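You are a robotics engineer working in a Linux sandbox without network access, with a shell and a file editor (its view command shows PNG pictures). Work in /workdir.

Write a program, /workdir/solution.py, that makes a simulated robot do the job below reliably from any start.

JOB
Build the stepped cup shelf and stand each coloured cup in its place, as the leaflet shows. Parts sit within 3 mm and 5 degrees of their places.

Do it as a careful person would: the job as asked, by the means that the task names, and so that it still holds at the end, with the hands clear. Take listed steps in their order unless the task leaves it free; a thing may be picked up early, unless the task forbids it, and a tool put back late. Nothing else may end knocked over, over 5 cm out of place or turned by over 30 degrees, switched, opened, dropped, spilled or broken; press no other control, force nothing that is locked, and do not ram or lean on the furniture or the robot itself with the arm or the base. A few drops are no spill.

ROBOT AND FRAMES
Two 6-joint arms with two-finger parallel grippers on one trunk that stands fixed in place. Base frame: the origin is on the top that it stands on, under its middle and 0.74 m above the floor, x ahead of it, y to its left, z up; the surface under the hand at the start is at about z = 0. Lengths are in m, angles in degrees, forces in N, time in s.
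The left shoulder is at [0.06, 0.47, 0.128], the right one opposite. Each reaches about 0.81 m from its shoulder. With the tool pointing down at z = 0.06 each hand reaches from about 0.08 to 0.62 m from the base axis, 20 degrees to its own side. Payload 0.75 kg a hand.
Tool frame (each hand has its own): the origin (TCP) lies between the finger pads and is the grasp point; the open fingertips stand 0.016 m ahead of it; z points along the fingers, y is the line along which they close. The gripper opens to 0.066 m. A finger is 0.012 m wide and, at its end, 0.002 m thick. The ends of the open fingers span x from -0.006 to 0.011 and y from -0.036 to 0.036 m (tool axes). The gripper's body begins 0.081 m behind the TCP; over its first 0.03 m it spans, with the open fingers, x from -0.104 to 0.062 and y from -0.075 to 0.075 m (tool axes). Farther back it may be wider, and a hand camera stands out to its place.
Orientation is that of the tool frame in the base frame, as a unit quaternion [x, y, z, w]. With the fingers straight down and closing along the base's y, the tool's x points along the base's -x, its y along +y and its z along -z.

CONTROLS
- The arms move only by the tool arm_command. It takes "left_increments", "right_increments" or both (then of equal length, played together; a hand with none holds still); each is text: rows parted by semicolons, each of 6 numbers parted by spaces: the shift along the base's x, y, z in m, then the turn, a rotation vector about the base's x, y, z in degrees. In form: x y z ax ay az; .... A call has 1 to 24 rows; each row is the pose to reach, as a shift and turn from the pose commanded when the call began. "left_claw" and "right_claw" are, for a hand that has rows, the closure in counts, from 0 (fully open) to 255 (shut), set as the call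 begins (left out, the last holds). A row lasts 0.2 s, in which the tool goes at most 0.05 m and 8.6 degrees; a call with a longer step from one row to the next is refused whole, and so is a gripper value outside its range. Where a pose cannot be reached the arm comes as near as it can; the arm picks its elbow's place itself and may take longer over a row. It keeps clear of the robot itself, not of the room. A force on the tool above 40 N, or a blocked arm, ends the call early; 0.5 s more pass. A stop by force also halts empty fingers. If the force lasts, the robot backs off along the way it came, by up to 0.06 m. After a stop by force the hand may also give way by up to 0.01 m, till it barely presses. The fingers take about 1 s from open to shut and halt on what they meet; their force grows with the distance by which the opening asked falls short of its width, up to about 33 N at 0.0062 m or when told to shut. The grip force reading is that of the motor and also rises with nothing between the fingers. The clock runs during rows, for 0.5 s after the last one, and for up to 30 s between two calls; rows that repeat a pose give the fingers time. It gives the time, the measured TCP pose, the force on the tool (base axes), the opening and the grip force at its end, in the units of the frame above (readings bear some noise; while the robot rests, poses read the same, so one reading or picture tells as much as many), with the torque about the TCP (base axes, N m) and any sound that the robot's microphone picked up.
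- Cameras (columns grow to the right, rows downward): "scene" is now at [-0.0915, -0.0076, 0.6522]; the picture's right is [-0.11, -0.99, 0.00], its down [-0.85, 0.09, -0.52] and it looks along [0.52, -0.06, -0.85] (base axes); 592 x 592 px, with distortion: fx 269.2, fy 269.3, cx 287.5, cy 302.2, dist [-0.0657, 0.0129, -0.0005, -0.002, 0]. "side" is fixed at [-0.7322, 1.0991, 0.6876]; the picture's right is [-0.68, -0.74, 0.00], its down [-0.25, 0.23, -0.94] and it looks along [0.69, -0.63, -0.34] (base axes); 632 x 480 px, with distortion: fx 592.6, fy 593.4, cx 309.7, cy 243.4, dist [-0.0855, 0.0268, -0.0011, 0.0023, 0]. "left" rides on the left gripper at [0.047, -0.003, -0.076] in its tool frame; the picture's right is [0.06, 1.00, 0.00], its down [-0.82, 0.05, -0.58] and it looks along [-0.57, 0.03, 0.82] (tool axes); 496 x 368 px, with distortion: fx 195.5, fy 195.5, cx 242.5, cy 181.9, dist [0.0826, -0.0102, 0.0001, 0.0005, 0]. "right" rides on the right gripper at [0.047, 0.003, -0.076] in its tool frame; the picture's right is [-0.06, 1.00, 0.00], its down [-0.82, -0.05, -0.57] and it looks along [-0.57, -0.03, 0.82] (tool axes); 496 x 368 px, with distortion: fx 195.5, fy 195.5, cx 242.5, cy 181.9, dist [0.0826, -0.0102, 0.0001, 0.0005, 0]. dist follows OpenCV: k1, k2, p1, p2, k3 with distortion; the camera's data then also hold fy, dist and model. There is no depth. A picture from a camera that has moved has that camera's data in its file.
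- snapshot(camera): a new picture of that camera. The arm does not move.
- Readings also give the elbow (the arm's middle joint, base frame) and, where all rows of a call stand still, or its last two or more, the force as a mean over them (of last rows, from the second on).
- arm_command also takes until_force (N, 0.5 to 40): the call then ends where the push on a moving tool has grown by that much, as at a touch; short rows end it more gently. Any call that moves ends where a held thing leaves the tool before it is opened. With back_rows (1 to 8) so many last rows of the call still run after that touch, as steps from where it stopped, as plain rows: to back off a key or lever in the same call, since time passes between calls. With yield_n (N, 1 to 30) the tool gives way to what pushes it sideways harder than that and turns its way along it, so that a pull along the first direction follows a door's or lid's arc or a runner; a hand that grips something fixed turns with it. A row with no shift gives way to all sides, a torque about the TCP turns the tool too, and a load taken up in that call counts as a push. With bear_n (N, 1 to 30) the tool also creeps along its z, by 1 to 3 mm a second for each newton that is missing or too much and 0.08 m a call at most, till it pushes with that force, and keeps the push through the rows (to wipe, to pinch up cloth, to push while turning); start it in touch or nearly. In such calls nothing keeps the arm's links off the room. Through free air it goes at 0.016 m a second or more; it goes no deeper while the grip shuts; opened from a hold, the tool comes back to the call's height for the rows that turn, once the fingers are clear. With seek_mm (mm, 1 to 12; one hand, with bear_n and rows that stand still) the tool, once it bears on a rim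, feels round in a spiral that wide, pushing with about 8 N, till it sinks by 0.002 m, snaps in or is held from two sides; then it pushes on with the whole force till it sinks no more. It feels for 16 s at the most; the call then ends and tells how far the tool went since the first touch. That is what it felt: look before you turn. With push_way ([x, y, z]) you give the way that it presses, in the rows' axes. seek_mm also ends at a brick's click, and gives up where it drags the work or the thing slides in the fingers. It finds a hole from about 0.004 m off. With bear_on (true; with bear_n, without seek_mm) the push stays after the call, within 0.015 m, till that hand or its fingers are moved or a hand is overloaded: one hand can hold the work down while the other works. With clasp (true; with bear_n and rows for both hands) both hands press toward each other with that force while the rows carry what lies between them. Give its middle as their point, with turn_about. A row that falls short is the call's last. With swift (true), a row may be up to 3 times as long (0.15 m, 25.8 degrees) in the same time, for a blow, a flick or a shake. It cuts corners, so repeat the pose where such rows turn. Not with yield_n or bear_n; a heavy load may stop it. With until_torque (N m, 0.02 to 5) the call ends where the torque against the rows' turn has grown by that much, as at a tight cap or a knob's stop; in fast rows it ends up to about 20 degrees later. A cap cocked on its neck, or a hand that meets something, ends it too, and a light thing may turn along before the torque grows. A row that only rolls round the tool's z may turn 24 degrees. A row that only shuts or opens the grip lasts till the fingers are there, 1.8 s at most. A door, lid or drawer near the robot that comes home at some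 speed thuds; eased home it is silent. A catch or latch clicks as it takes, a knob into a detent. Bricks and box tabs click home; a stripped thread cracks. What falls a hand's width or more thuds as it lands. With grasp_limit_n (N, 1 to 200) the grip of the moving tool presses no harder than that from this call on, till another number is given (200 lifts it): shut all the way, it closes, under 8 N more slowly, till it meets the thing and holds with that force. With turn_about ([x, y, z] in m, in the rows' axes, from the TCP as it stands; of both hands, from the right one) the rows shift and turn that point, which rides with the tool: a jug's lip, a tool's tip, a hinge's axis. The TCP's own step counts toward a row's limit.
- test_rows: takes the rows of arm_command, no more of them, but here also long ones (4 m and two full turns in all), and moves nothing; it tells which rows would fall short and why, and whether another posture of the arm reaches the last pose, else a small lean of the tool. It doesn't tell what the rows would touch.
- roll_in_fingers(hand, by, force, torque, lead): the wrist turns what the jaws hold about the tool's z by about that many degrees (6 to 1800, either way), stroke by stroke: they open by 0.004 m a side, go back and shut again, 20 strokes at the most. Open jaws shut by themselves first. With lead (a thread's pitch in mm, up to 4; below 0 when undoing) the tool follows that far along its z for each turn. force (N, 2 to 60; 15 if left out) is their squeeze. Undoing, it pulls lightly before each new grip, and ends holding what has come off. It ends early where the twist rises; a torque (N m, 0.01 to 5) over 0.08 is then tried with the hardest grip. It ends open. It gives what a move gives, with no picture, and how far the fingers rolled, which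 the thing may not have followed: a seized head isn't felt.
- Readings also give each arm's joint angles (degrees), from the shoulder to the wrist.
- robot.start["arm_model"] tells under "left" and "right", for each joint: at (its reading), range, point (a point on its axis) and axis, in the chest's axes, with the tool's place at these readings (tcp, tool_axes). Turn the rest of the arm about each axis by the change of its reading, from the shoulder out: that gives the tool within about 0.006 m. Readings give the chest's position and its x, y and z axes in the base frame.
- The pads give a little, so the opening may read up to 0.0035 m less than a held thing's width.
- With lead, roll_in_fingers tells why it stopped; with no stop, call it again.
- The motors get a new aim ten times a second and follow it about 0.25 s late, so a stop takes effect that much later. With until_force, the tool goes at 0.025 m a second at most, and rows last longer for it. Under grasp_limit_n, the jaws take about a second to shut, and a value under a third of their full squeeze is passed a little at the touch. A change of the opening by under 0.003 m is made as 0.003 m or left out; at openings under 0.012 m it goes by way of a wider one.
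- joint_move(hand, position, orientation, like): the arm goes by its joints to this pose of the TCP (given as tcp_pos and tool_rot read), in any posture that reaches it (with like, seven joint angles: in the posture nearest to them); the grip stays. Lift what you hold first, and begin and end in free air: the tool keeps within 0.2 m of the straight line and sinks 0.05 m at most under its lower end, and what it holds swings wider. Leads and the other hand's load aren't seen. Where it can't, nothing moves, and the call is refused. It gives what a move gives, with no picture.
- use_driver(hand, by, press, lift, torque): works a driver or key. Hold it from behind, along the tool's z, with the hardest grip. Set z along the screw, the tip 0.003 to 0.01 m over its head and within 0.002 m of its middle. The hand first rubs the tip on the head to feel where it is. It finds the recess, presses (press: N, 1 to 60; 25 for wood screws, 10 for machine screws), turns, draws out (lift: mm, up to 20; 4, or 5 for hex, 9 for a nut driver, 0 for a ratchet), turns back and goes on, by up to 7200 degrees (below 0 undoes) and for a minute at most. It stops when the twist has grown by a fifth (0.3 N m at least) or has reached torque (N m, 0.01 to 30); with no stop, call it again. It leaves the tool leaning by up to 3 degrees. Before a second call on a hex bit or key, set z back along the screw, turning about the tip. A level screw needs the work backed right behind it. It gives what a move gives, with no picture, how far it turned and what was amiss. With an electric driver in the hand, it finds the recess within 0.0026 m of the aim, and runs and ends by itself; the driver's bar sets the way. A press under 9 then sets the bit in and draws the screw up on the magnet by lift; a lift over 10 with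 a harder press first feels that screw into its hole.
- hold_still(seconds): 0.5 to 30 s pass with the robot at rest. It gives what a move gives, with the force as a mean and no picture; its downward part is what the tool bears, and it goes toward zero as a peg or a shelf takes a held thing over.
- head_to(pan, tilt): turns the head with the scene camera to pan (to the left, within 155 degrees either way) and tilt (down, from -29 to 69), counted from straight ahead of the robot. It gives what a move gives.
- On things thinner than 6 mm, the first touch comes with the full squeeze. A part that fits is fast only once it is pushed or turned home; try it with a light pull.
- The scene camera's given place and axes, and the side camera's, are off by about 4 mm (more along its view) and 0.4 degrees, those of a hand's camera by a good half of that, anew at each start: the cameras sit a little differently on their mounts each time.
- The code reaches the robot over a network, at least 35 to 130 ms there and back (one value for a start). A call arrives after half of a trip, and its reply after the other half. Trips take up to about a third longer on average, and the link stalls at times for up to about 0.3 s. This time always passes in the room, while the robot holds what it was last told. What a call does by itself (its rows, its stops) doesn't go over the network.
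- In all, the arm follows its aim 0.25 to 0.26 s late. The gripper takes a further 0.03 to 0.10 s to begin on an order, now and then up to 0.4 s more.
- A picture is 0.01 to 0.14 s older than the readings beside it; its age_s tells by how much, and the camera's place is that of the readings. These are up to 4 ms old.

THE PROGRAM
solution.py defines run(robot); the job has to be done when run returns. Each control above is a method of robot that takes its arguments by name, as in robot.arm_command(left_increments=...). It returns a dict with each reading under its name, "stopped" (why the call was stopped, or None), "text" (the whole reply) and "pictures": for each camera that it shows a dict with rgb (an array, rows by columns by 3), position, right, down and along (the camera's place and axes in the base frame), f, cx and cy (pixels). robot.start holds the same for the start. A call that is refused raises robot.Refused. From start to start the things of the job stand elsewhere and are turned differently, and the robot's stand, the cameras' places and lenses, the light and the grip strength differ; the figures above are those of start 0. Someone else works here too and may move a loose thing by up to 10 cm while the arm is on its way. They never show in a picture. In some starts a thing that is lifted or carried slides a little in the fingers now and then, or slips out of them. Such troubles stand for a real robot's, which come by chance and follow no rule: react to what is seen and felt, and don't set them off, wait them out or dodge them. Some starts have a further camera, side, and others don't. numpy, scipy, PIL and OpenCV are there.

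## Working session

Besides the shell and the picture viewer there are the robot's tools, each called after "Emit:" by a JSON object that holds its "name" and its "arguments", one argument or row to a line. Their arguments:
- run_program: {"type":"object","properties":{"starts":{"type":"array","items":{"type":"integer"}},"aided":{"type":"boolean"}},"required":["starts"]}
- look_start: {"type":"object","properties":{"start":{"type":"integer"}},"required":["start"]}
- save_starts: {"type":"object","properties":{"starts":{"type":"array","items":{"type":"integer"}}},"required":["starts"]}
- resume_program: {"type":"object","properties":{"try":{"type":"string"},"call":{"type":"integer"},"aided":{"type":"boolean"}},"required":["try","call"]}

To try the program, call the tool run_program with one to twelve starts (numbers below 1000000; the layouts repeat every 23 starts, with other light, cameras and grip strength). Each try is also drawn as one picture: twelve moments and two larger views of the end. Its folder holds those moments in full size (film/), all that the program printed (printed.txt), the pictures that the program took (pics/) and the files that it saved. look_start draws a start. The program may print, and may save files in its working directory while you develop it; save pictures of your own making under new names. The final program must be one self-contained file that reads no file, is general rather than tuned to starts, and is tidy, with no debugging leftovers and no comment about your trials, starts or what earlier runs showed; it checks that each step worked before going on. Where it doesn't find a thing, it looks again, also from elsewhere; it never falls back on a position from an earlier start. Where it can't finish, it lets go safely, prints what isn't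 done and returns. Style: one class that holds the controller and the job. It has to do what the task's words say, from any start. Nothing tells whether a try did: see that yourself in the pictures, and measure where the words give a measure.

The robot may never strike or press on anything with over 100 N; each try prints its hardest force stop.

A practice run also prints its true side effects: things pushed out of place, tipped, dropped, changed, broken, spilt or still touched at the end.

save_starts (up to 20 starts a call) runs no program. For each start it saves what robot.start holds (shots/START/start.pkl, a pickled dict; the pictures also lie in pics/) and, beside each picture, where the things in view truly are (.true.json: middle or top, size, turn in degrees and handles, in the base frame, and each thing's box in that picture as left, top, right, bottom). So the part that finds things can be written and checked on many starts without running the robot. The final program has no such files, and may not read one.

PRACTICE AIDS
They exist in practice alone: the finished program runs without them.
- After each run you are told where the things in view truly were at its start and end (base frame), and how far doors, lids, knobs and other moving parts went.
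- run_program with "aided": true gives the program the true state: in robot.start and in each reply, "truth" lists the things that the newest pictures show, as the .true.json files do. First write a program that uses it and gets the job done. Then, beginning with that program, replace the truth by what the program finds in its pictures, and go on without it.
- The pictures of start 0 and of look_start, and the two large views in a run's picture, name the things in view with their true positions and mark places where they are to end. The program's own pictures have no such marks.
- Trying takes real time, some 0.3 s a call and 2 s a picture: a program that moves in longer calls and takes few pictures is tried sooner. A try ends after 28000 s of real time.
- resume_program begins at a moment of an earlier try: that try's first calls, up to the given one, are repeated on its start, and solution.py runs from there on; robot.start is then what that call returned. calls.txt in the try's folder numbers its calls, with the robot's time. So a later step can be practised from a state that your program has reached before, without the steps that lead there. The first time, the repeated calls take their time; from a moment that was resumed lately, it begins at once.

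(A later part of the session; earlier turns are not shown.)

```bash
cd /workdir && cat src/c_vision.py src/d_survey.py
```

```text
    # ------------------------------------------------------------------ shapes

    @staticmethod
    def shape(material, solids, lines=(), rings=()):
        """A model: convex solids, and points on its edges.

        A line is (start, end, whether it is dark on one side); a ring is (pose, radius, slope of
        the wall), where a ring with a slope counts only where the wall turns out of sight.
        """
        rows = []
        for start, end, dark in lines:
            span = np.subtract(end, start)
            for share in np.linspace(1.5 / norm(span), 1 - 1.5 / norm(span), int(norm(span)) - 2):
                rows.append([*(start + share * span), *(span / norm(span)), 0, 0, 0, dark])
        for frame, radius, slope in rings:
            for out in ring(1, 0, 96):
                wall = np.zeros(3) if slope is None else (out - [0, 0, slope]) / np.hypot(1, slope)
                rows.append([*moved(frame, radius * out), *frame[:3, :3] @ [-out[1], out[0], 0], *wall, 0])
        rows = np.reshape(rows, (-1, 10))
        corners = np.vstack([*solids, rows[:, :3]])
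        return Record(material=material, pieces=solids, solids=[solid(piece) for piece in solids],
                      points=rows[:, :3], tangents=rows[:, 3:6], walls=rows[:, 6:9], dark=rows[:, 9],
                      radius=norm(corners, axis=1).max(), height=np.ptp(corners[:, 2]))

    def wooden(self, boxes, slots=(), rings=()):
        """A model of boxes (length, width, bottom, top) with slots (x, z of the face)."""
        solids = [grid((-a / 2, a / 2), (-b / 2, b / 2), (low, high)) for a, b, low, high in boxes]
        lines = [(c[i], c[i | bit], 0) for c in solids for i in range(8) for bit in (1, 2, 4) if not i & bit]
        for x, z in slots:
            mouth = grid((x - 4.5, x + 4.5), (-15.5, 15.5), (z,))[[0, 2, 3, 1]][::np.sign(z)]
            lines += [(mouth[i - 1], mouth[i], 1) for i in range(4)]
        return self.shape("wood", solids, lines, rings)

    def make_shapes(self):
        shapes = {kind: self.wooden([(length, 58, -6, 6)], list(product(slots, (-6, 6))))
                  for kind, (length, slots) in BOARDS.items()}
        shapes["plinth"] = self.wooden([(310, 104, -12, -2), (300, 94, -2, 12)], [(x, 12) for x in PLINTH_SLOTS])
        shapes["upright"] = self.wooden([(12, 58, -28, 28), (8, 30, 28, 38), (8, 30, -38, -28)],
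                                        rings=[(pose(x, ry=90), 16.5, None) for x in (-6, 6)])
        radii, heights = np.array(CUP_PROFILE).T
        levels = np.linspace(heights[0], heights[-1], 17)
        wall = np.interp(levels, heights, radii)
        rings = [(pose(z=z), radius, slope) for z, radius, slope in zip(levels, wall, np.gradient(wall, levels))]
        rings += [(pose(z=heights[-1]), radius, None) for radius in (radii[-1], radii[-1] - 3)]
        bowl = np.vstack([ring(radius, z, 24) for radius, z in CUP_PROFILE])
        shapes.update({colour: self.shape(colour, [bowl], rings=rings) for colour in TINTS if colour != "wood"})
        tips = [(np.add(FINGER_TIP, (0, OPENING / 2, 0)) * (1, side, 1))[::side] for side in (1, -1)]
        shapes["fingers"] = self.shape(None, [], [(tip[i], tip[i + 1], 1) for tip in tips for i in range(3)])
        sheet = np.array([(0, -210, 0), (0, 210, 0), (145, 210, 262), (145, -210, 262)])
        shapes["leaflet"] = self.shape("white", [np.vstack([sheet, grid((160,), (-210, 210), (0, 262))])],
                                       [(sheet[i - 1], sheet[i], 0) for i in range(4)])
        shapes["rack"] = self.shape(None, [grid((-102, 102), (-87, 87), (-8, 8))])
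        shapes["post"] = self.shape(None, [drum(54, 10), np.vstack([drum(36, 70), ring(30, 450) - (105, 0, 0)])])
        shapes["foot"] = self.shape(None, [drum(108, 20), drum(64, 85), drum(40, 150)])
        return shapes

    # ------------------------------------------------------------------ pictures

    @staticmethod
    def make_view(picture):
        image = cv2.GaussianBlur(picture["rgb"].astype(np.float32), (0, 0), 0.7)
        eye = pose(*np.multiply(picture["position"], 1000))
        eye[:3, :3] = Rotation.from_matrix(np.c_[picture["right"], picture["down"], picture["along"]]).as_matrix()
        lens = [[picture["f"], 0, picture["cx"]], [0, picture.get("fy", picture["f"]), picture["cy"]], [0, 0, 1]]
        return Record(image=image, eye=eye, lens=np.array(lens), dist=np.array(picture.get("dist", [0] * 5), float),
                      slopes=[cv2.Sobel(image, -1, dx, 1 - dx, scale=0.125) for dx in (1, 0)],
                      free=np.pad(np.ones(np.subtract(image.shape[:2], 6), np.uint8), 3))

    @staticmethod
    def project(view, points):
        seen = moved(inv(view.eye), points)
        x, y = (seen[:, :2] / np.maximum(seen[:, 2:], 1e-3)).T
        r2 = np.minimum(x * x + y * y, 3)
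        k1, k2, p1, p2, k3 = view.dist
        gain = 1 + r2 * (k1 + r2 * (k2 + r2 * k3))
        bent = np.c_[x * gain + 2 * p1 * x * y + p2 * (r2 + 2 * x * x), y * gain + 2 * p2 * x * y + p1 * (r2 + 2 * y * y)]
        return np.clip(bent @ view.lens[:2, :2] + view.lens[:2, 2], -1e4, 1e4)

    @staticmethod
    def rays(view, pixels):
        flat = cv2.undistortPoints(pixels.reshape(-1, 1, 2), view.lens, view.dist)[:, 0]
        return np.c_[flat, np.ones(len(flat))] @ view.eye[:3, :3].T

    @staticmethod
    def sample(image, pixels):
        return cv2.remap(image, pixels.astype(np.float32), None, cv2.INTER_LINEAR)

    def cover(self, view, mask, points):
        """Clears the mask where the convex hull of the points shows."""
        seen = moved(inv(view.eye), points)
        corners = np.asarray(points)[ConvexHull(seen[:, :2] / np.maximum(seen[:, 2:], 1)).vertices]
        border = np.vstack(np.linspace(corners, np.roll(corners, -1, 0), 10, axis=1))
        cv2.fillPoly(mask, [self.project(view, border).round().astype(np.int32)], 0)

    def first_hit(self, origin, rays, parts, places, shrink=0.0):
        """How far each ray goes till it meets a part, and that part's index (-1 for none)."""
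        reach, index = np.full(len(rays), np.inf), np.full(len(rays), -1)
        units = rays / norm(rays, axis=1)[:, None]
        for i, (part, place) in enumerate(zip(parts, places)):
            shape, offset = self.shapes[part.kind], place[:3, 3] - origin
            near = np.flatnonzero(offset @ offset - (units @ offset) ** 2 < (shape.radius + 2) ** 2)
            for planes in shape.solids:
                normals = planes[:, :3] @ place[:3, :3].T
                rate = rays[near] @ normals.T + 1e-12
                cross = (normals @ offset - planes[:, 3] - shrink) / rate
                enter = np.where(rate < 0, cross, 0).max(1)
                hit = (enter < np.where(rate > 0, cross, np.inf).min(1)) & (enter < reach[near])
                reach[near[hit]], index[near[hit]] = enter[hit], i
        return reach, index

    def outline(self, view, parts, places, others):
        """The points of the parts' edges that ought to show, about four pixels apart."""
        origin, rows = view.eye[:3, 3], []
        for i, (part, place) in enumerate(zip(parts, places)):
            shape = self.shapes[part.kind]
            points = moved(place, shape.points)
            pixels, sight = self.project(view, points), points - origin
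            facing = np.abs((shape.walls @ place[:3, :3].T * sight).sum(1)) / norm(sight, axis=1)
            k = np.flatnonzero((self.sample(view.free, pixels[None])[0] > 0) & (facing < 0.07)
                               & (sight @ view.eye[:3, 2] > 20))
            along = self.project(view, points[k] + shape.tangents[k] @ place[:3, :3].T) - pixels[k]
            step = norm(along, axis=1) + 1e-9
            keep = np.diff(np.r_[0, np.cumsum(step)] // 4) > 0
            rows.append(np.c_[points[k], pixels[k], along[:, ::-1] * (1, -1) / step[:, None],
                              np.full(len(k), i), shape.dark[k]][keep])
        parts, places, rows = [*parts, *others], [*places, *(part.pose for part in others)], np.vstack(rows)
        rows = rows[self.first_hit(origin, rows[:, :3] - origin, parts, places, 0.3)[0] > 1]
        if len(rows) < 8:
            return None
        edge = Record(points=rows[:, :3], pixels=rows[:, 3:5], normals=rows[:, 5:7], part=rows[:, 7].astype(int),
                      dark=rows[:, 8] > 0, weight=np.ones(len(rows)))
        materials = np.array([str(self.shapes[part.kind].material) for part in parts] + [""])
        sides = [materials[self.first_hit(origin, self.rays(view, edge.pixels + side * edge.normals), parts, places)[1]]
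                 == materials[edge.part] for side in (0.7, -0.7)]
        tints = np.array([TINTS[name][0] if name in TINTS else (0, 0, 0) for name in materials])
        edge.tint = tints[edge.part] * (sides[0].astype(int) - sides[1])[:, None]
        # Edges that lie side by side blur into one and count for less.
        i, j = cKDTree(edge.pixels).query_pairs(3.6, output_type="ndarray").T
        apart = np.abs(((edge.pixels[i] - edge.pixels[j]) * edge.normals[i]).sum(1))
        crowded = (np.abs((edge.normals[i] * edge.normals[j]).sum(1)) > 0.9) & (apart > 0.5) & (apart < 2.8)
        edge.weight[i[crowded]] = edge.weight[j[crowded]] = 0.3
        return edge

    def edge_candidates(self, view, edge, reach):
        """For each outline point the five likeliest edges along its normal: offsets and strengths."""
        offsets = np.arange(-reach - 2.0, reach + 3)
        normal = edge.normals[:, None]
        pixels = edge.pixels[:, None] + offsets[:, None] * normal
        colour, dx, dy = (sum(self.sample(layer, pixels + k * normal[..., ::-1] * (1, -1)) for k in (-1.2, 0, 1.2)) / 3
                          for layer in (view.image, *view.slopes))
        across = norm(dx * normal[..., :1] + dy * normal[..., 1:], axis=2)
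        along = norm(dx * normal[..., 1:] - dy * normal[..., :1], axis=2)[:, 2:-2]
        before, peak, after = across[:, 1:-3], across[:, 2:-2], across[:, 3:-1]
        strength = np.maximum(peak - along - 0.8, 0) / (colour[:, 2:-2].mean(2) + 25)
        strength /= strength + 0.05
        tint = (colour * edge.tint[:, None]).sum(2) / (colour.sum(2) + 30)
        light = np.log(colour[..., 0] + 10)
        by_tint = np.clip(0.3 + (tint[:, 4:] - tint[:, :-4]) / 0.08, 0.1, 1)
        by_shade = np.clip(0.4 - (light[:, 4:] - light[:, :-4]) / 0.2, 0.15, 1)
        strength *= np.where(edge.tint.any(1)[:, None], by_tint, np.where(edge.dark[:, None], by_shade, 0.8))
        strength *= (peak >= before) & (peak > after) & (self.sample(view.free, pixels[:, 2:-2]) > 0)
        found = offsets[2:-2] + 0.5 * (before - after) / np.minimum(before - 2 * peak + after, -1e-6)
        best = np.argsort(-strength, axis=1)[:, :5]
        return np.take_along_axis(found, best, 1), np.take_along_axis(strength, best, 1) * edge.weight[:, None]

    def fit(self, view, parts, blocks, ignored=()):
        """Moves the parts' models, as one body, onto the picture's edges.

        A block (frame, root) is a way in which they may move: a shift and a turn in that frame,
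        which is the root times a vector of independent unknowns of unit spread.
        """
        def motions(state):
            return [frame @ pose(*root @ state) @ inv(frame) for frame, root in blocks]

        def places(state):
            return [reduce(np.matmul, motions(state)) @ part.pose for part in parts]

        state, random = np.zeros(blocks[0][1].shape[1]), np.random.default_rng(0)
        for stage, widest in enumerate((30, 6, 3)):
            edge = self.outline(view, parts, places(state), self.without(*parts, *ignored))
            if edge is None:
                return Record(match=0, count=0, edge=None)
            pull = np.stack([((self.project(view, edge.points + 0.1 * axis) - edge.pixels) * edge.normals).sum(1) * 10
                             for axis in np.eye(3)], 1)
            slope = sum(np.c_[pull @ frame[:3, :3], np.radians(np.cross(edge.points - frame[:3, 3], pull))
                              @ frame[:3, :3]] @ root for frame, root in blocks)
            reach = int(np.clip(2.5 * np.percentile(norm(slope, axis=1), 80), 3, widest))
            found, strength = self.edge_candidates(view, edge, reach)
            tries = np.tile(state, (1 if stage else 20 + 3 * reach, 1))
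            tries[1:] += random.normal(size=tries[1:].shape) * random.uniform(0.3, 1.5, (len(tries) - 1, 1))
            for width in np.geomspace(max(reach / 3.5, 1), 0.7, 6 if stage else 10):
                votes = strength * np.exp(-0.5 * ((found - ((tries - state) @ slope.T)[..., None]) / width) ** 2)
                aim, weight = (votes * found).sum(2) / (votes.sum(2) + 1e-9), votes.max(2) / width ** 2
                certainty = slope.T * weight[:, None] @ slope + np.eye(len(state))
                tries = np.linalg.solve(certainty, ((weight * (aim + slope @ state)) @ slope)[..., None])[..., 0]
            votes = (strength * np.exp(-0.5 * (found - ((tries - state) @ slope.T)[..., None]) ** 2)).max(2)
            best = (votes.sum(1) - 0.5 * (tries ** 2).sum(1)).argmax()
            state = tries[best]
        # A model that has slid along its long edges still matches those: the worst direction counts.
        edge.votes, telling = votes[best], (pull / norm(pull, axis=1)[:, None] @ ring(1, 0, 16).T) ** 2
        return Record(edge=edge, state=state, spread=inv(certainty[best]), motions=motions(state), places=places(state),
                      count=edge.weight.sum(), match=((edge.votes @ telling + 0.3) / (edge.weight @ telling + 1)).min())

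    def refit(self, view, parts, doubt, ignored=(), frame=None):
        """Fits parts whose pose is known but for these six standard deviations."""
        if frame is None:
            frame = pose(*np.mean([part.pose[:3, 3] for part in parts], 0))
        return self.fit(view, parts, [(frame, np.diag(doubt))], ignored)

    # ------------------------------------------------------------------ finding things

    def without(self, *parts):
        return [other for other in self.parts if all(other is not part for part in parts)]

    def those(self, *states):
        return [part for part in self.parts if part.state in states]

    def on_map(self, view, layer, level):
        """A layer of the picture as seen from above, for things at this height."""
        cells = np.c_[MAP_X.ravel(), MAP_Y.ravel(), np.full(MAP_X.size, level)]
        return self.sample(layer, self.project(view, cells).reshape(*MAP_X.shape, 2))

    def unexplained(self, view, parts):
        """The pixels in which none of these parts shows."""
        mask = view.free.copy()
        for part in parts:
            for piece in self.shapes[part.kind].pieces:
                self.cover(view, mask, moved(part.pose, piece))
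        return mask

    def tint(self, view, material):
        """How much each pixel differs from the table toward the material, from 0 to 1."""
        middle = (self.on_map(view, view.free, 0) > 0) & (np.hypot(MAP_X - 250, MAP_Y / 2) < 260)
        table = np.median(self.on_map(view, view.image, 0)[middle], 0)
        (mix, excess), light = TINTS[material], view.image.sum(2)
        tint = np.clip((view.image @ np.float32(mix) / (light + 30) - table @ mix / (table.sum() + 30)) / excess, 0, 1)
        return tint * np.clip(4 * light / table.sum() - 1.4, 0, 1) if material == "white" else tint

    def search(self, view, group, turns):
        """The likeliest shifts and turns on the table for a group of parts, given as it would rest at the origin."""
        level, eye = group[0].pose[2, 3], view.eye[:3, 3]
        like = np.where(self.unexplained(view, self.parts), self.tint(view, self.shapes[group[0].kind].material), 0.25)
        evidence = np.float32(self.on_map(view, like - 0.25, level) - 0.25) * self.table
        size = max(self.shapes[part.kind].radius + norm(part.pose[:2, 3]) for part in group)
        half = int(size / CELL) + 10

        def scores(near, turn):
            inside = np.zeros((2 * half + 1,) * 2, np.float32)
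            for part in group:
                for piece in self.shapes[part.kind].pieces:
                    sight = moved(pose(*near, rz=turn) @ part.pose, piece) - eye
                    flat = (eye[:2] + sight[:, :2] * (level - eye[2]) / sight[:, 2:] - near) / CELL + half
                    cv2.fillConvexPoly(inside, cv2.convexHull(flat[:, ::-1].round().astype(np.int32)), 1)
            around = cv2.dilate(inside, np.ones((7, 7))) - inside
            template = inside / inside.sum() - 0.7 * around / around.sum()
            return (cv2.filter2D(evidence, -1, template, borderType=cv2.BORDER_CONSTANT) + 0.15) * self.table

        rough, found = np.array([scores(eye[:2] + (0.6 * eye[2], 0), turn) for turn in turns]), []
        while len(found) < 4 and rough.max() > max([0.1] + [0.6 * score for score, _ in found]):
            turn, *peak = np.unravel_index(rough.argmax(), rough.shape)
            near = MAP_X[tuple(peak)], MAP_Y[tuple(peak)]
            nearby = np.hypot(MAP_X - near[0], MAP_Y - near[1]) < max(35, 0.6 * size)
            rough[:, nearby] = 0
            tried = turns[turn] + np.arange(-18, 19, 3) if len(turns) > 1 else turns
            fine = np.array([scores(near, turn)[nearby] for turn in tried])
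            turn, cell = np.unravel_index(fine.argmax(), fine.shape)
            found.append((fine.max(), pose(MAP_X[nearby][cell], MAP_Y[nearby][cell], rz=tried[turn])))
        return found

    def orient(self, view, part):
        """Turns the model end for end if its slots match better so."""
        def slots(turn):
            edge = self.refit(view, [Record(kind=part.kind, pose=part.pose @ pose(rz=turn))], (1, 1, 1, 0.3, 0.3, 0.3), [part]).edge
            return 0 if edge is None else edge.votes[edge.dark].sum() - 0.3 * edge.weight[edge.dark].sum()

        self.note2 = slots(0), slots(180)
        if part.kind in ("plinth", "long", "medium") and slots(180) > slots(0):
            part.pose = part.pose @ pose(rz=180)

    def locate(self, view, group):
        """Looks anywhere on the table for a group of parts, and adds it to the known ones if it is there."""
        kind = group[0].kind
        turns = (0,) if kind in CUPS else (-15, 0, 15) if kind == "leaflet" else range(0, 180, 8)
        doubt = (5, 5, 6, 4, 4, 3) if kind in BOARDS else (5, 5, 3, 0.4, 0.4, 3)
        found = []
        for score, place in self.search(view, group, turns):
            result = self.refit(view, [Record(kind=part.kind, pose=place @ part.pose) for part in group], doubt)
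            found.append((score + result.match, score, result))
        self.note = [(round(float(s), 2), round(float(r.match), 2)) for _, s, r in sorted(found, key=lambda f: -f[0])]
        _, score, result = max(found, key=lambda entry: entry[0], default=(0, 0, None))
        if score < 0.2 or result.match < 0.15:
            return False
        for part, place in zip(group, result.places):
            part.pose = place
        self.parts += group
        self.orient(view, group[0])
        return True

    def find_table(self, view):
        """Finds the table's far and right edges, beyond which walls may stand."""
        red, green, blue = np.moveaxis(self.on_map(view, view.image / (view.image.sum(2)[..., None] + 30), 0), 2, 0)
        bare = np.uint8((green - blue > 0.085) & (red + blue < 2 * green - 0.04))
        _, labels, stats, _ = cv2.connectedComponentsWithStats(cv2.morphologyEx(bare, cv2.MORPH_OPEN, np.ones((9, 9))))
        top = labels == 1 + stats[1:, cv2.CC_STAT_AREA].argmax()
        sides = ConvexHull(np.c_[MAP_X[top], MAP_Y[top]]).equations
        self.walls = sides[sides[:, 0] - sides[:, 1] > 0.5]
        self.table = (np.stack([MAP_X, MAP_Y], 2) @ self.walls[:, :2].T + self.walls[:, 2]).max(2) < 0

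    def find_clutter(self, view):
        """Maps what else lies on the table, and where it is known to be bare."""
        light = np.log(self.on_map(view, view.image.sum(2), 0) + 30)
        marks = np.abs(light - cv2.GaussianBlur(light, (0, 0), 2)) > 0.075

        def shown(parts):
            return cv2.erode(self.on_map(view, self.unexplained(view, parts), 0), np.ones((9, 9))) > 0

        self.clutter = marks & shown(self.parts)
        flat = [part for part in self.parts if part is self.plinth or part.kind in CUPS]
        self.bare = self.table & ~self.clutter & shown(self.without(*flat))

    def scene_view(self):
        for arm in self.arms:
            self.park(arm)
        return self.mask_arms(self.make_view(self.robot.snapshot(camera="scene")["pictures"]["scene"]))

    def mask_arms(self, view):
        for arm in self.arms:
            joints = [frame[:3, 3] for frame in self.frames(arm, arm.joints)]
            for start, end in zip(joints[1:], joints[2:]):
                self.cover(view, view.free, np.vstack([point + grid(*[(-30, 30)] * 3) for point in (start, end)]))
        return view

    def overviews(self):
        """Pictures of the table: from the head, then from the hands at several places."""
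        yield self.scene_view()
        for x, y in ((330, 300), (330, -300), (300, 100), (300, -100), (100, 250), (100, -250), (380, 450), (380, -450)):
            arm = self.arms[y < 0]
            self.travel(arm, pose(x, y, 310, rz=np.degrees(np.arctan2(y - arm.shoulder[1, 3], x - 60))) @ pose(ry=155))
            yield self.look(arm)

    def survey(self):
        """Finds the leaflet and all parts, the largest first."""
        def group(kind, state, places):
            return [Record(kind=kind, state=state, pose=pose(*place), step=None) for place in places]

        wanted = [group("leaflet", "fixed", [(0, 0, 0)]), [self.plinth], group("long", "loose", [(0, 0, 12)]),
                  group("upright", "racked", grid((-75, -25, 25, 75), (-44, 44), (44,))),
                  *(group(kind, "loose", [(0, 0, 12)]) for kind in ("medium", "short")),
                  *(group(kind, "loose", [(0, 0, 15.5)]) for kind in (*CUPS, "white"))]
        self.robot.head_to(pan=-8, tilt=55)
        first = None
        for view in self.overviews():
            if first is None:
                first = view
                self.find_table(view)
            wanted = [parts for parts in wanted if not self.locate(view, parts)]
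            if all(parts[0].kind == "leaflet" for parts in wanted):
                break
        else:
            raise RuntimeError("cannot find: " + ", ".join(parts[0].kind for parts in wanted))
        rack = self.those("racked")[0].pose @ pose(75, 44, -36)
        self.parts.append(Record(kind="rack", state="fixed", pose=rack, step=None))
        self.find_clutter(first)
```

```bash
cd /workdir && cat src/e_arm.py src/f_plan.py
```

```text
    # ------------------------------------------------------------------ the arms

    def make_arm(self, name, side):
        arm = Record(name=name, shoulder=pose(60, 470 * side, 128), offsets=np.zeros(6), bias=np.zeros(6),
                     fix=np.eye(4), shifts=[], held=None, grip=None, adrift=False)
        self.heed(arm, self.robot.start)
        arm.mount = inv(self.frames(arm, arm.joints)[-1]) @ self.make_view(self.robot.start["pictures"][name]).eye
        arm.command = self.frames(arm, arm.joints - self.sag(arm, arm.joints))[-1]
        return arm

    @staticmethod
    def frames(arm, joints):
        frames = [arm.shoulder]
        for (link, axis), angle in zip(LINKS, joints):
            frames.append(frames[-1] @ pose(*link, *np.eye(3)[axis] * angle))
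        return frames[1:]

    @staticmethod
    def inverse(arm, tool):
        """The joint angles for a pose; out of reach, the elbow's angle leaves its range."""
        wrist = tool[:3, 3] - LINKS[5][0][2] * tool[:3, 2] - arm.shoulder[:3, 3]
        (ahead, _, rise), lower = LINKS[2][0], LINKS[3][0][2] + LINKS[4][0][2]
        upper, skew = np.hypot(ahead, rise), np.arctan2(ahead, rise)
        bend = np.arccos(np.clip((wrist @ wrist - upper ** 2 - lower ** 2) / (2 * upper * lower), -1, 1))
        lean = np.arctan2(norm(wrist[:2]), wrist[2]) - np.arctan2(lower * np.sin(bend), upper + lower * np.cos(bend))
        waist, shoulder, elbow = np.degrees([np.arctan2(wrist[1], wrist[0]), lean - skew, bend + skew])
        rest = (pose(rz=waist) @ pose(ry=shoulder + elbow)).T @ tool
        return np.r_[waist, shoulder, elbow, np.degrees([np.arctan2(rest[1, 2], rest[0, 2]),
                                                         np.arccos(np.clip(rest[2, 2], -1, 1)),
                                                         np.arctan2(rest[2, 1], -rest[2, 0])])]

    def sag(self, arm, joints):
        """How far the soft joints give under the arm's weight."""
        frames = self.frames(arm, joints)
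        moment = 0.4 * np.cross(frames[5][:3, 2], (0, 0, -1))
        upper, lower = np.sin(np.radians([joints[1] + 11, joints[1] + joints[2]]))
        return np.array([0, 1.2 * upper + 0.6 * lower, 0.5 * lower, moment @ frames[3][:3, 2], moment @ frames[4][:3, 1], 0])

    def tool(self, arm):
        """Where the tool truly is, as far as the pictures have told."""
        return arm.fix @ self.frames(arm, arm.joints + arm.offsets)[-1]

    def solve(self, arm, tool):
        """What the joints read when the tool truly has this pose."""
        return self.inverse(arm, inv(arm.fix) @ tool) - arm.offsets

    def heed(self, arm, reply):
        read = pose(*np.multiply(reply[arm.name + "_tcp_pos"], 1000))
        read[:3, :3] = Rotation.from_quat(reply[arm.name + "_tool_rot"]).as_matrix()
        arm.joints, arm.width = self.inverse(arm, read), reply[arm.name + "_width"] * 1000
        if arm.held:
            arm.held.pose = self.tool(arm) @ arm.grip

    def send(self, arm, poses, **options):
        """Commands the poses, one to a row."""
        for first in range(0, len(poses), 24):
            batch = poses[first:first + 24]
            rows = [np.r_[(aim - arm.command)[:3, 3] / 1000, numbers(aim @ inv(arm.command))[3:]] for aim in batch]
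            text = "; ".join(" ".join(f"{number:.5f}" for number in row) for row in rows)
            reply = self.robot.arm_command(**{arm.name + "_increments": text}, **options)
            self.heed(arm, reply)
            arm.command = batch[-1]
            if reply["stopped"]:
                arm.command, arm.adrift = self.frames(arm, arm.joints - self.sag(arm, arm.joints) + arm.bias)[-1], True
                raise RuntimeError(f"the {arm.name} arm was stopped: {reply['stopped']}")

    def drive(self, arm, path):
        """Runs the arm through joint readings, commanding as much more as weight and friction take."""
        poses, push = [arm.command], np.zeros(6)
        for before, joints in zip([arm.joints, *path], path):
            push = np.clip(push + 4 * (joints - before), -FRICTION, FRICTION)
            aim = self.frames(arm, joints - self.sag(arm, joints) + arm.bias + push)[-1]
            poses += between(poses[-1], aim, 45, 8)
        self.send(arm, poses[1:])

    def follow(self, arm, stops, step=15):
        """Moves the tool on straight lines through the poses."""
        stops = [self.tool(arm), *stops]
        self.drive(arm, [self.solve(arm, tool) for a, b in zip(stops, stops[1:]) for tool in between(a, b, step, 4)])

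    def miss(self, arm, target):
        """How far what the hand holds, or else the fingertips, are from where the target pose puts them."""
        points = moved(arm.grip, self.shapes[arm.held.kind].points) if arm.held else grid((0,), (-30, 30), (16,))
        error = moved(self.tool(arm), points) - moved(target, points)
        return norm(error[:, :2], axis=1).max(), error[:, 2].mean()

    def settle(self, arm, target, tolerance):
        """Moves through free air to the pose, and again while the readings are too far off."""
        for _ in range(5):
            self.follow(arm, [target])
            arm.bias = np.clip(arm.bias + 0.3 * (self.solve(arm, target) - arm.joints), -1, 1)
            aside, above = self.miss(arm, target)
            if aside < tolerance and abs(above) < 2:
                return

    def claw(self, arm, opening, force=200):
        self.send(arm, [arm.command], grasp_limit_n=force, **{arm.name + "_claw": round(255 * (1 - opening / OPENING))})

    # ------------------------------------------------------------------ keeping clear

    def obstacles(self, parts):
        """The planes of all the parts' solids, the table and the walls, and where each solid's planes begin."""
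        solids = [planes @ inv(part.pose) for part in parts for planes in self.shapes[part.kind].solids]
        solids += [np.array([[-x, -y, 0, 10 - offset]]) for x, y, offset in self.walls] + [np.array([[0, 0, 1, 20]])]
        return np.vstack(solids), np.cumsum([0] + [len(planes) for planes in solids[:-1]])

    @staticmethod
    def gaps(points, obstacles):
        """How far the points stay from each solid."""
        planes, starts = obstacles
        return np.maximum.reduceat(planes[:, :3] @ points.T + planes[:, 3:], starts).min(1)

    def hand_points(self, opening, kind=None, grip=None):
        """Points all over the gripper and what it holds, in the tool's frame."""
        fingers = [grid((low, high), side * (opening / 2 + np.array([0, thick])), (z,))
                   for low, high, thick, z in FINGER_BODY for side in (1, -1)]
        load = [moved(grip, self.shapes[kind].points[::14])] if kind else []
        return np.vstack([*fingers, *load, GRIPPER_BODY])

    def clearance(self, arm, joints, points, obstacles):
        frames = self.frames(arm, joints + arm.offsets)
        return self.gaps(moved(arm.fix, np.vstack([moved(frames[5], points), moved(frames[3], FOREARM)])), obstacles).min()

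    def slack(self, joints):
        return min((joints - JOINT_RANGE[0]).min(), (JOINT_RANGE[1] - joints).min())

    def ease(self, arm, tool, points, obstacles, lifts=(0, HOVER)):
        """How well the tool can take a pose and rise from it: 1 with room to spare, below 0 not at all."""
        postures = [self.solve(arm, pose(z=lift) @ tool) for lift in lifts]
        ease = min(1, *(self.slack(joints) / 15 for joints in postures))
        if ease > 0:
            ease = min(ease, *((self.clearance(arm, joints, points, obstacles) - 2) / 15 for joints in postures))
        return ease

    def raised(self, arm, tool, height):
        """The joints for the pose lifted to a height, and drawn toward the shoulder as far as that takes."""
        tool = pose(z=max(height - tool[2, 3], 0)) @ tool
        inward = (arm.shoulder - tool)[:2, 3]
        for _ in range(40):
            if self.solve(arm, tool)[2] > JOINT_RANGE[0, 2]:
                break
            tool = pose(*inward * 0.015) @ tool
        return self.solve(arm, tool)

    def travel(self, arm, target, lowest=100):
        """Brings the tool to a pose, over the height at which it keeps clearest of everything."""
        if arm.adrift:
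            self.take_bearings(arm)
        if target[1, 3] != PARKING[1] * np.sign(arm.shoulder[1, 3]):
            self.park(self.arms[arm is self.arms[0]])
        points = self.hand_points(arm.width, arm.held and arm.held.kind, arm.grip)
        obstacles, start, ways = self.obstacles(self.without(arm.held)), self.tool(arm), []
        for height in range(lowest, 400, 35):
            stops = [arm.joints, self.raised(arm, start, height), self.raised(arm, target, height), self.solve(arm, target)]
            path = [joints for a, b in zip(stops, stops[1:])
                    for joints in np.linspace(a, b, 2 + int(norm((b - a) / (3, 3, 3.3, 5, 5, 5))))[1:]]
            path = path[:-1] + [(path[-2] + path[-1]) / 2, path[-1]]
            room = np.array([self.clearance(arm, joints, points, obstacles) for joints in path])
            ways.append(((np.maximum(25 - room, 0) ** 3).sum() / 100 + len(path), room.min(), path))
            if room.min() > 25:
                break
        _, self.note3, path = min(ways, key=lambda way: way[0])
        self.drive(arm, path)

    def take_bearings(self, arm):
        """After a stop the commanded pose is not known; a move by the joints sets it."""
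        aim = pose(z=10) @ arm.command
        self.heed(arm, self.robot.joint_move(hand=arm.name, position=list(aim[:3, 3] / 1000),
                                             orientation=list(Rotation.from_matrix(aim[:3, :3]).as_quat())))
        arm.command, arm.adrift = aim, False

    def park(self, arm):
        """Takes the arm out of the other's way and out of the head camera's view."""
        parked = pose(PARKING[0], PARKING[1] * np.sign(arm.shoulder[1, 3]), PARKING[2], ry=180)
        if norm((self.tool(arm) - parked)[:3, 3]) > 30:
            self.travel(arm, parked, 100 if self.table is not None else 300)

    # ------------------------------------------------------------------ the hand cameras

    def hand_view(self, arm):
        """A picture from the hand, with the fingers masked; the first ones tell how the camera sits."""
        view = self.make_view(self.robot.snapshot(camera=arm.name)["pictures"][arm.name])
        arm.joints, arm.fix = self.inverse(arm, view.eye @ inv(arm.mount)), np.eye(4)
        tool = self.tool(arm)
        if arm.width > OPENING - 0.5 and len(arm.shifts) < 3:
            view.eye = tool @ arm.mount
            result = self.refit(view, [Record(kind="fingers", pose=tool)], (2.5, 2.5, 2.5, 0, 0, 0), frame=tool)
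            if result.match > 0.45:
                arm.shifts.append(numbers(inv(result.places[0]) @ tool)[:3])
        view.eye = tool @ pose(*np.median(arm.shifts or [(0, 0, 0)], 0)) @ arm.mount
        for piece, side in product(FINGER_SHADE, (1, -1)):
            self.cover(view, view.free, moved(tool, np.add(piece, (0, arm.width / 2, 0)) * (1, side, 1)))
        return view

    def register(self, arm, view):
        """Sets the camera's pose by the shelf, and learns the joints' offsets from that as a Kalman filter does."""
        shelf, eye = self.those("built"), pose(*view.eye[:3, 3])
        by_joints, by_shelf = np.zeros((2, 6, 15))
        for i, (frame, (_, axis)) in enumerate(zip(self.frames(arm, arm.joints + arm.offsets), LINKS)):
            turn = -frame[:3, axis]
            by_joints[:, i + 6 * (arm is self.arms[1])] = np.r_[np.radians(np.cross(turn, (eye - frame)[:3, 3])), turn]
        by_shelf[[0, 1, 5], [12, 13, 14]] = 1
        for stray in (0.4, 8):
            root = np.linalg.cholesky(self.covariance + np.diag(np.r_[JOINT_DRIFT, JOINT_DRIFT, stray, stray, stray / 3] ** 2))
            result = self.fit(view, shelf, [(eye, np.c_[by_joints @ root, np.diag((1, 1, 1, 0.25, 0.25, 0.25))]),
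                                            (pose(*self.plinth.pose[:3, 3]), np.c_[by_shelf @ root, np.zeros((6, 6))])])
            if result.count < 40:
                return None
            if result.match > 0.3:
                break
        else:
            return False
        camera = inv(self.tool(arm)) @ view.eye
        self.covariance = root @ result.spread[:15, :15] @ root.T
        for each, change in zip(self.arms, (root @ result.state[:15])[:12].reshape(2, 6)):
            each.offsets += change
        for part in shelf:
            part.pose = result.motions[1] @ part.pose
        view.eye = inv(result.motions[0]) @ view.eye
        arm.fix = view.eye @ inv(self.tool(arm) @ camera)
        return True

    def look(self, arm, *focus):
        """Takes a picture from the hand and brings what is held, the shelf and the loose things nearby up to date."""
        view = self.hand_view(arm)
        if arm.held:
            tool = self.tool(arm)
            arm.held.pose = tool @ arm.grip
            result = self.refit(view, [arm.held], (4, 0.8, 4, 1.2, 5, 1.2), frame=tool @ pose(z=8))
            view.load_seen = result.match > 0.25
            if view.load_seen:
                arm.held.pose, arm.grip = result.places[0], inv(tool) @ result.places[0]
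        view.shelf_seen = self.those("built") and norm((self.plinth.pose - view.eye)[:2, 3]) < 380 and self.register(arm, view)
        if arm.held:
            arm.held.pose = self.tool(arm) @ arm.grip
        for group in [self.those("racked"), *([part] for part in self.those("loose"))]:
            if group and min(norm((part.pose - view.eye)[:3, 3]) for part in group) < 330 and not any(group[0] is part for part in focus):
                result = self.refit(view, group, (6, 6, 1.5, 0.7, 0.7, 2))
                if result.count > 25 and result.match > 0.35:
                    for part, place in zip(group, result.places):
                        part.pose = place
        return view

    # ------------------------------------------------------------------ planning

    @staticmethod
    def seat(step):
        """Where the step's part belongs, in the plinth's frame."""
        kind, x, tier = STEPS[step]
        return pose(x, 0, 12 + TIER * tier + (28 if kind == "upright" else -6 if kind in BOARDS else 15.5))

    @staticmethod
    def grasps(kind):
        """Poses of the tool in a part's frame, closing across its width, each with its lean."""
        height = 2 if kind in CUPS else 4.5 if kind in BOARDS else 8
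        leans = range(-30 if kind in BOARDS else 0, 41, 10)
        return [(lean, pose(z=height, rz=roll) @ pose(ry=180 - lean) @ pose(-2.5, 0, -8))
                for lean, roll in product(leans, (0, 180) if kind in ("long", "medium") else (0,))]

    def best_turn(self, arm, kind, place, grasp, obstacles):
        """Of the turns that leave the part as it is, the one that suits the arm best, and its ease."""
        turns = range(0, 360, 15) if kind in CUPS else (0,) if kind in ("long", "medium") else (0, 180)
        points = self.hand_points(OPENING)
        return max((self.ease(arm, place @ pose(rz=turn) @ grasp, points, obstacles), turn) for turn in turns)

    def plan(self, part, start, goal, others):
        """The best way to carry a part between two poses among the other parts, or None."""
        obstacles, plans = self.obstacles(others), []
        for arm, (lean, grasp) in product(self.arms, self.grasps(part.kind)):
            taking, turn = self.best_turn(arm, part.kind, start, grasp, obstacles)
            if taking > 0:
                putting, _ = self.best_turn(arm, part.kind, goal, grasp, obstacles)
                plans += [Record(arm=arm, part=part, grasp=grasp, turn=turn, ease=min(taking, putting), lean=lean,
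                                 cost=np.exp(-3 * taking) + np.exp(-3 * putting) + 0.003 * abs(lean - 10))] * int(putting > 0)
        return min(plans, key=lambda plan: plan.cost, default=None)

    def plan_later(self, part, start):
        """The way to carry a part to its seat when its turn has come and the shelf has grown."""
        shelf = [Record(kind=STEPS[step][0], pose=self.site @ self.seat(step)) for step in range(part.step)]
        others = [other for other in self.without(part) if other.state == "fixed"
                  or other.state != "built" and (other.step or len(STEPS) - 4) > part.step]
        return self.plan(part, start, self.site @ self.seat(part.step), [Record(kind="plinth", pose=self.site), *shelf, *others])

    def plan_aside(self, part, reserved):
        """A bare spot from which the part can be built in later, clear of the reserved plinth poses, and the way there."""
        free = np.uint8(self.bare)
        for other in self.without(part) + [Record(kind="plinth", pose=place) for place in reserved]:
            for piece in self.shapes[other.kind].pieces:
                cells = (moved(other.pose, piece)[:, :2] - (MAP_X[0, 0], MAP_Y[0, 0])) / CELL
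                cv2.fillConvexPoly(free, cv2.convexHull(cells[:, ::-1].round().astype(np.int32)), 0)
        room = cv2.distanceTransform(np.pad(free, 1), cv2.DIST_L2, 5)[1:-1, 1:-1] * CELL
        half = BOARDS[part.kind][0] / 2 - 20 if part.kind in BOARDS else 0
        spots = grid(range(40, 460, 20), range(-560, 440, 20), range(0, 360, 15) if half else (0,))
        along = np.c_[np.cos(np.radians(spots[:, 2])), np.sin(np.radians(spots[:, 2]))]
        axis = spots[:, None, :2] + along[:, None] * np.linspace(-half, half, 9)[:, None]
        margin = self.sample(room, (axis - (MAP_X[0, 0], MAP_Y[0, 0]))[..., ::-1] / CELL).min(1)
        cost = norm(spots[:, :2] - part.pose[:2, 3], axis=1) + 5 * np.maximum(65 - margin, 0)
        cost += 0.5 * norm(spots[:, :2] - self.site[:2, 3], axis=1) + 30 * (1 - along @ part.pose[:2, 0]) * (half > 0)
        cost[margin < 42] = np.inf
        best = None
        for _ in range(30):
            if np.isinf(cost.min()):
                break
            x, y, turn = spots[cost.argmin()]
            cost[(norm(spots[:, :2] - (x, y), axis=1) < 45) & (along @ along[cost.argmin()] > 0.7)] = np.inf
            spot = pose(x, y, self.shapes[part.kind].height / 2, rz=turn)
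            later = self.plan_later(part, spot)
            plan = later and self.plan(part, part.pose, spot, self.without(part))
            if plan and (best is None or plan.cost + later.cost < best[0]):
                best = plan.cost + later.cost, plan, spot
            if plan and later.ease > 0.6:
                break
        if best is None:
            raise RuntimeError(f"no way to move the {part.kind} part aside")
        return best[1:]

    def plan_slide(self):
        """The plinth's poses on its best way to where both arms reach, and the loose parts that lie in that way."""
        start, others, ways = self.plinth.pose, self.without(self.plinth), []
        obstacles = [self.obstacles([other]) for other in others]
        footprint = grid(np.linspace(-155, 155, 13), np.linspace(-52, 52, 5), (-4, 10))

        def gaps(points):
            return np.array([self.gaps(points, each)[:len(self.shapes[other.kind].solids)].min()
                             for other, each in zip(others, obstacles)])

        wanted = np.minimum(gaps(moved(start, footprint)) - 2, 14)
        for x, side, powers in product(SITE_X, (1, -1), ((1, 1, 1), *permutations((1, 1, 2.5)), *permutations((1, 2.5, 2.5)))):
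            way = np.array([x, 50 + 15 * side, 90 * side]) - (*start[:2, 3], heading(start))
            way[2] = (way[2] + 180) % 360 - 180
            path = [pose(dx, dy) @ start @ pose(rz=turn) for dx, dy, turn in way * np.linspace(0, 1, 13)[:, None] ** powers]
            points = np.vstack([moved(place, footprint) for place in path])
            lack = wanted - gaps(points)
            touched = self.sample(np.uint8(self.clutter), ((points[:, :2] - (MAP_X[0, 0], MAP_Y[0, 0])) / CELL)[None, :, ::-1])
            cost = norm(way[:2]) / 150 + abs(way[2]) / 60 + 0.3 * touched.sum() + 0.1 * np.ptp(powers)
            cost += sum((1 if other.kind in CUPS else 2.5) if other.state == "loose" else 1 + short
                        for other, short in zip(others, lack) if short > 0)
            ways.append((cost, path, [other for other, short in zip(others, lack) if short > 0 and other.state == "loose"]))
        self.note4, path, in_the_way = min(ways, key=lambda way: way[0])
        return path, in_the_way

    def plan_stroke(self, path):
        """The arm and the pinch on one of the plinth's ends with which it follows the path farthest, and how far."""
        obstacles, points, strokes = self.obstacles(self.without(self.plinth)), self.hand_points(20), []
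        for arm, end, roll, lean in product(self.arms, (1, -1), (90, -90), (0, 15, -15)):
            pinch = pose(143.25 * end, 0, 5.5, rz=roll) @ pose(ry=180 - lean) @ pose(-3, 0, -16)
            eases, before = [], self.solve(arm, path[0] @ pinch)
            for place in path:
                ease, joints = self.ease(arm, place @ pinch, points, obstacles), self.solve(arm, place @ pinch)
                if ease < 0.15 or np.abs(joints - before).max() > 60:
                    break
                eases, before = eases + [ease], joints
            pulling = (moved(path[-1], (143 * end, 0, 0)) - moved(path[0], (143 * end, 0, 0))) @ path[0][:3, 0] * end > 0
            if len(eases) > 1:
                strokes.append((len(eases) + min(eases) + 0.7 * pulling - abs(lean) / 15, arm, pinch, len(eases)))
        if not strokes:
            raise RuntimeError("neither hand gets at an end of the plinth")
        return max(strokes, key=lambda stroke: stroke[0])[1:]
```

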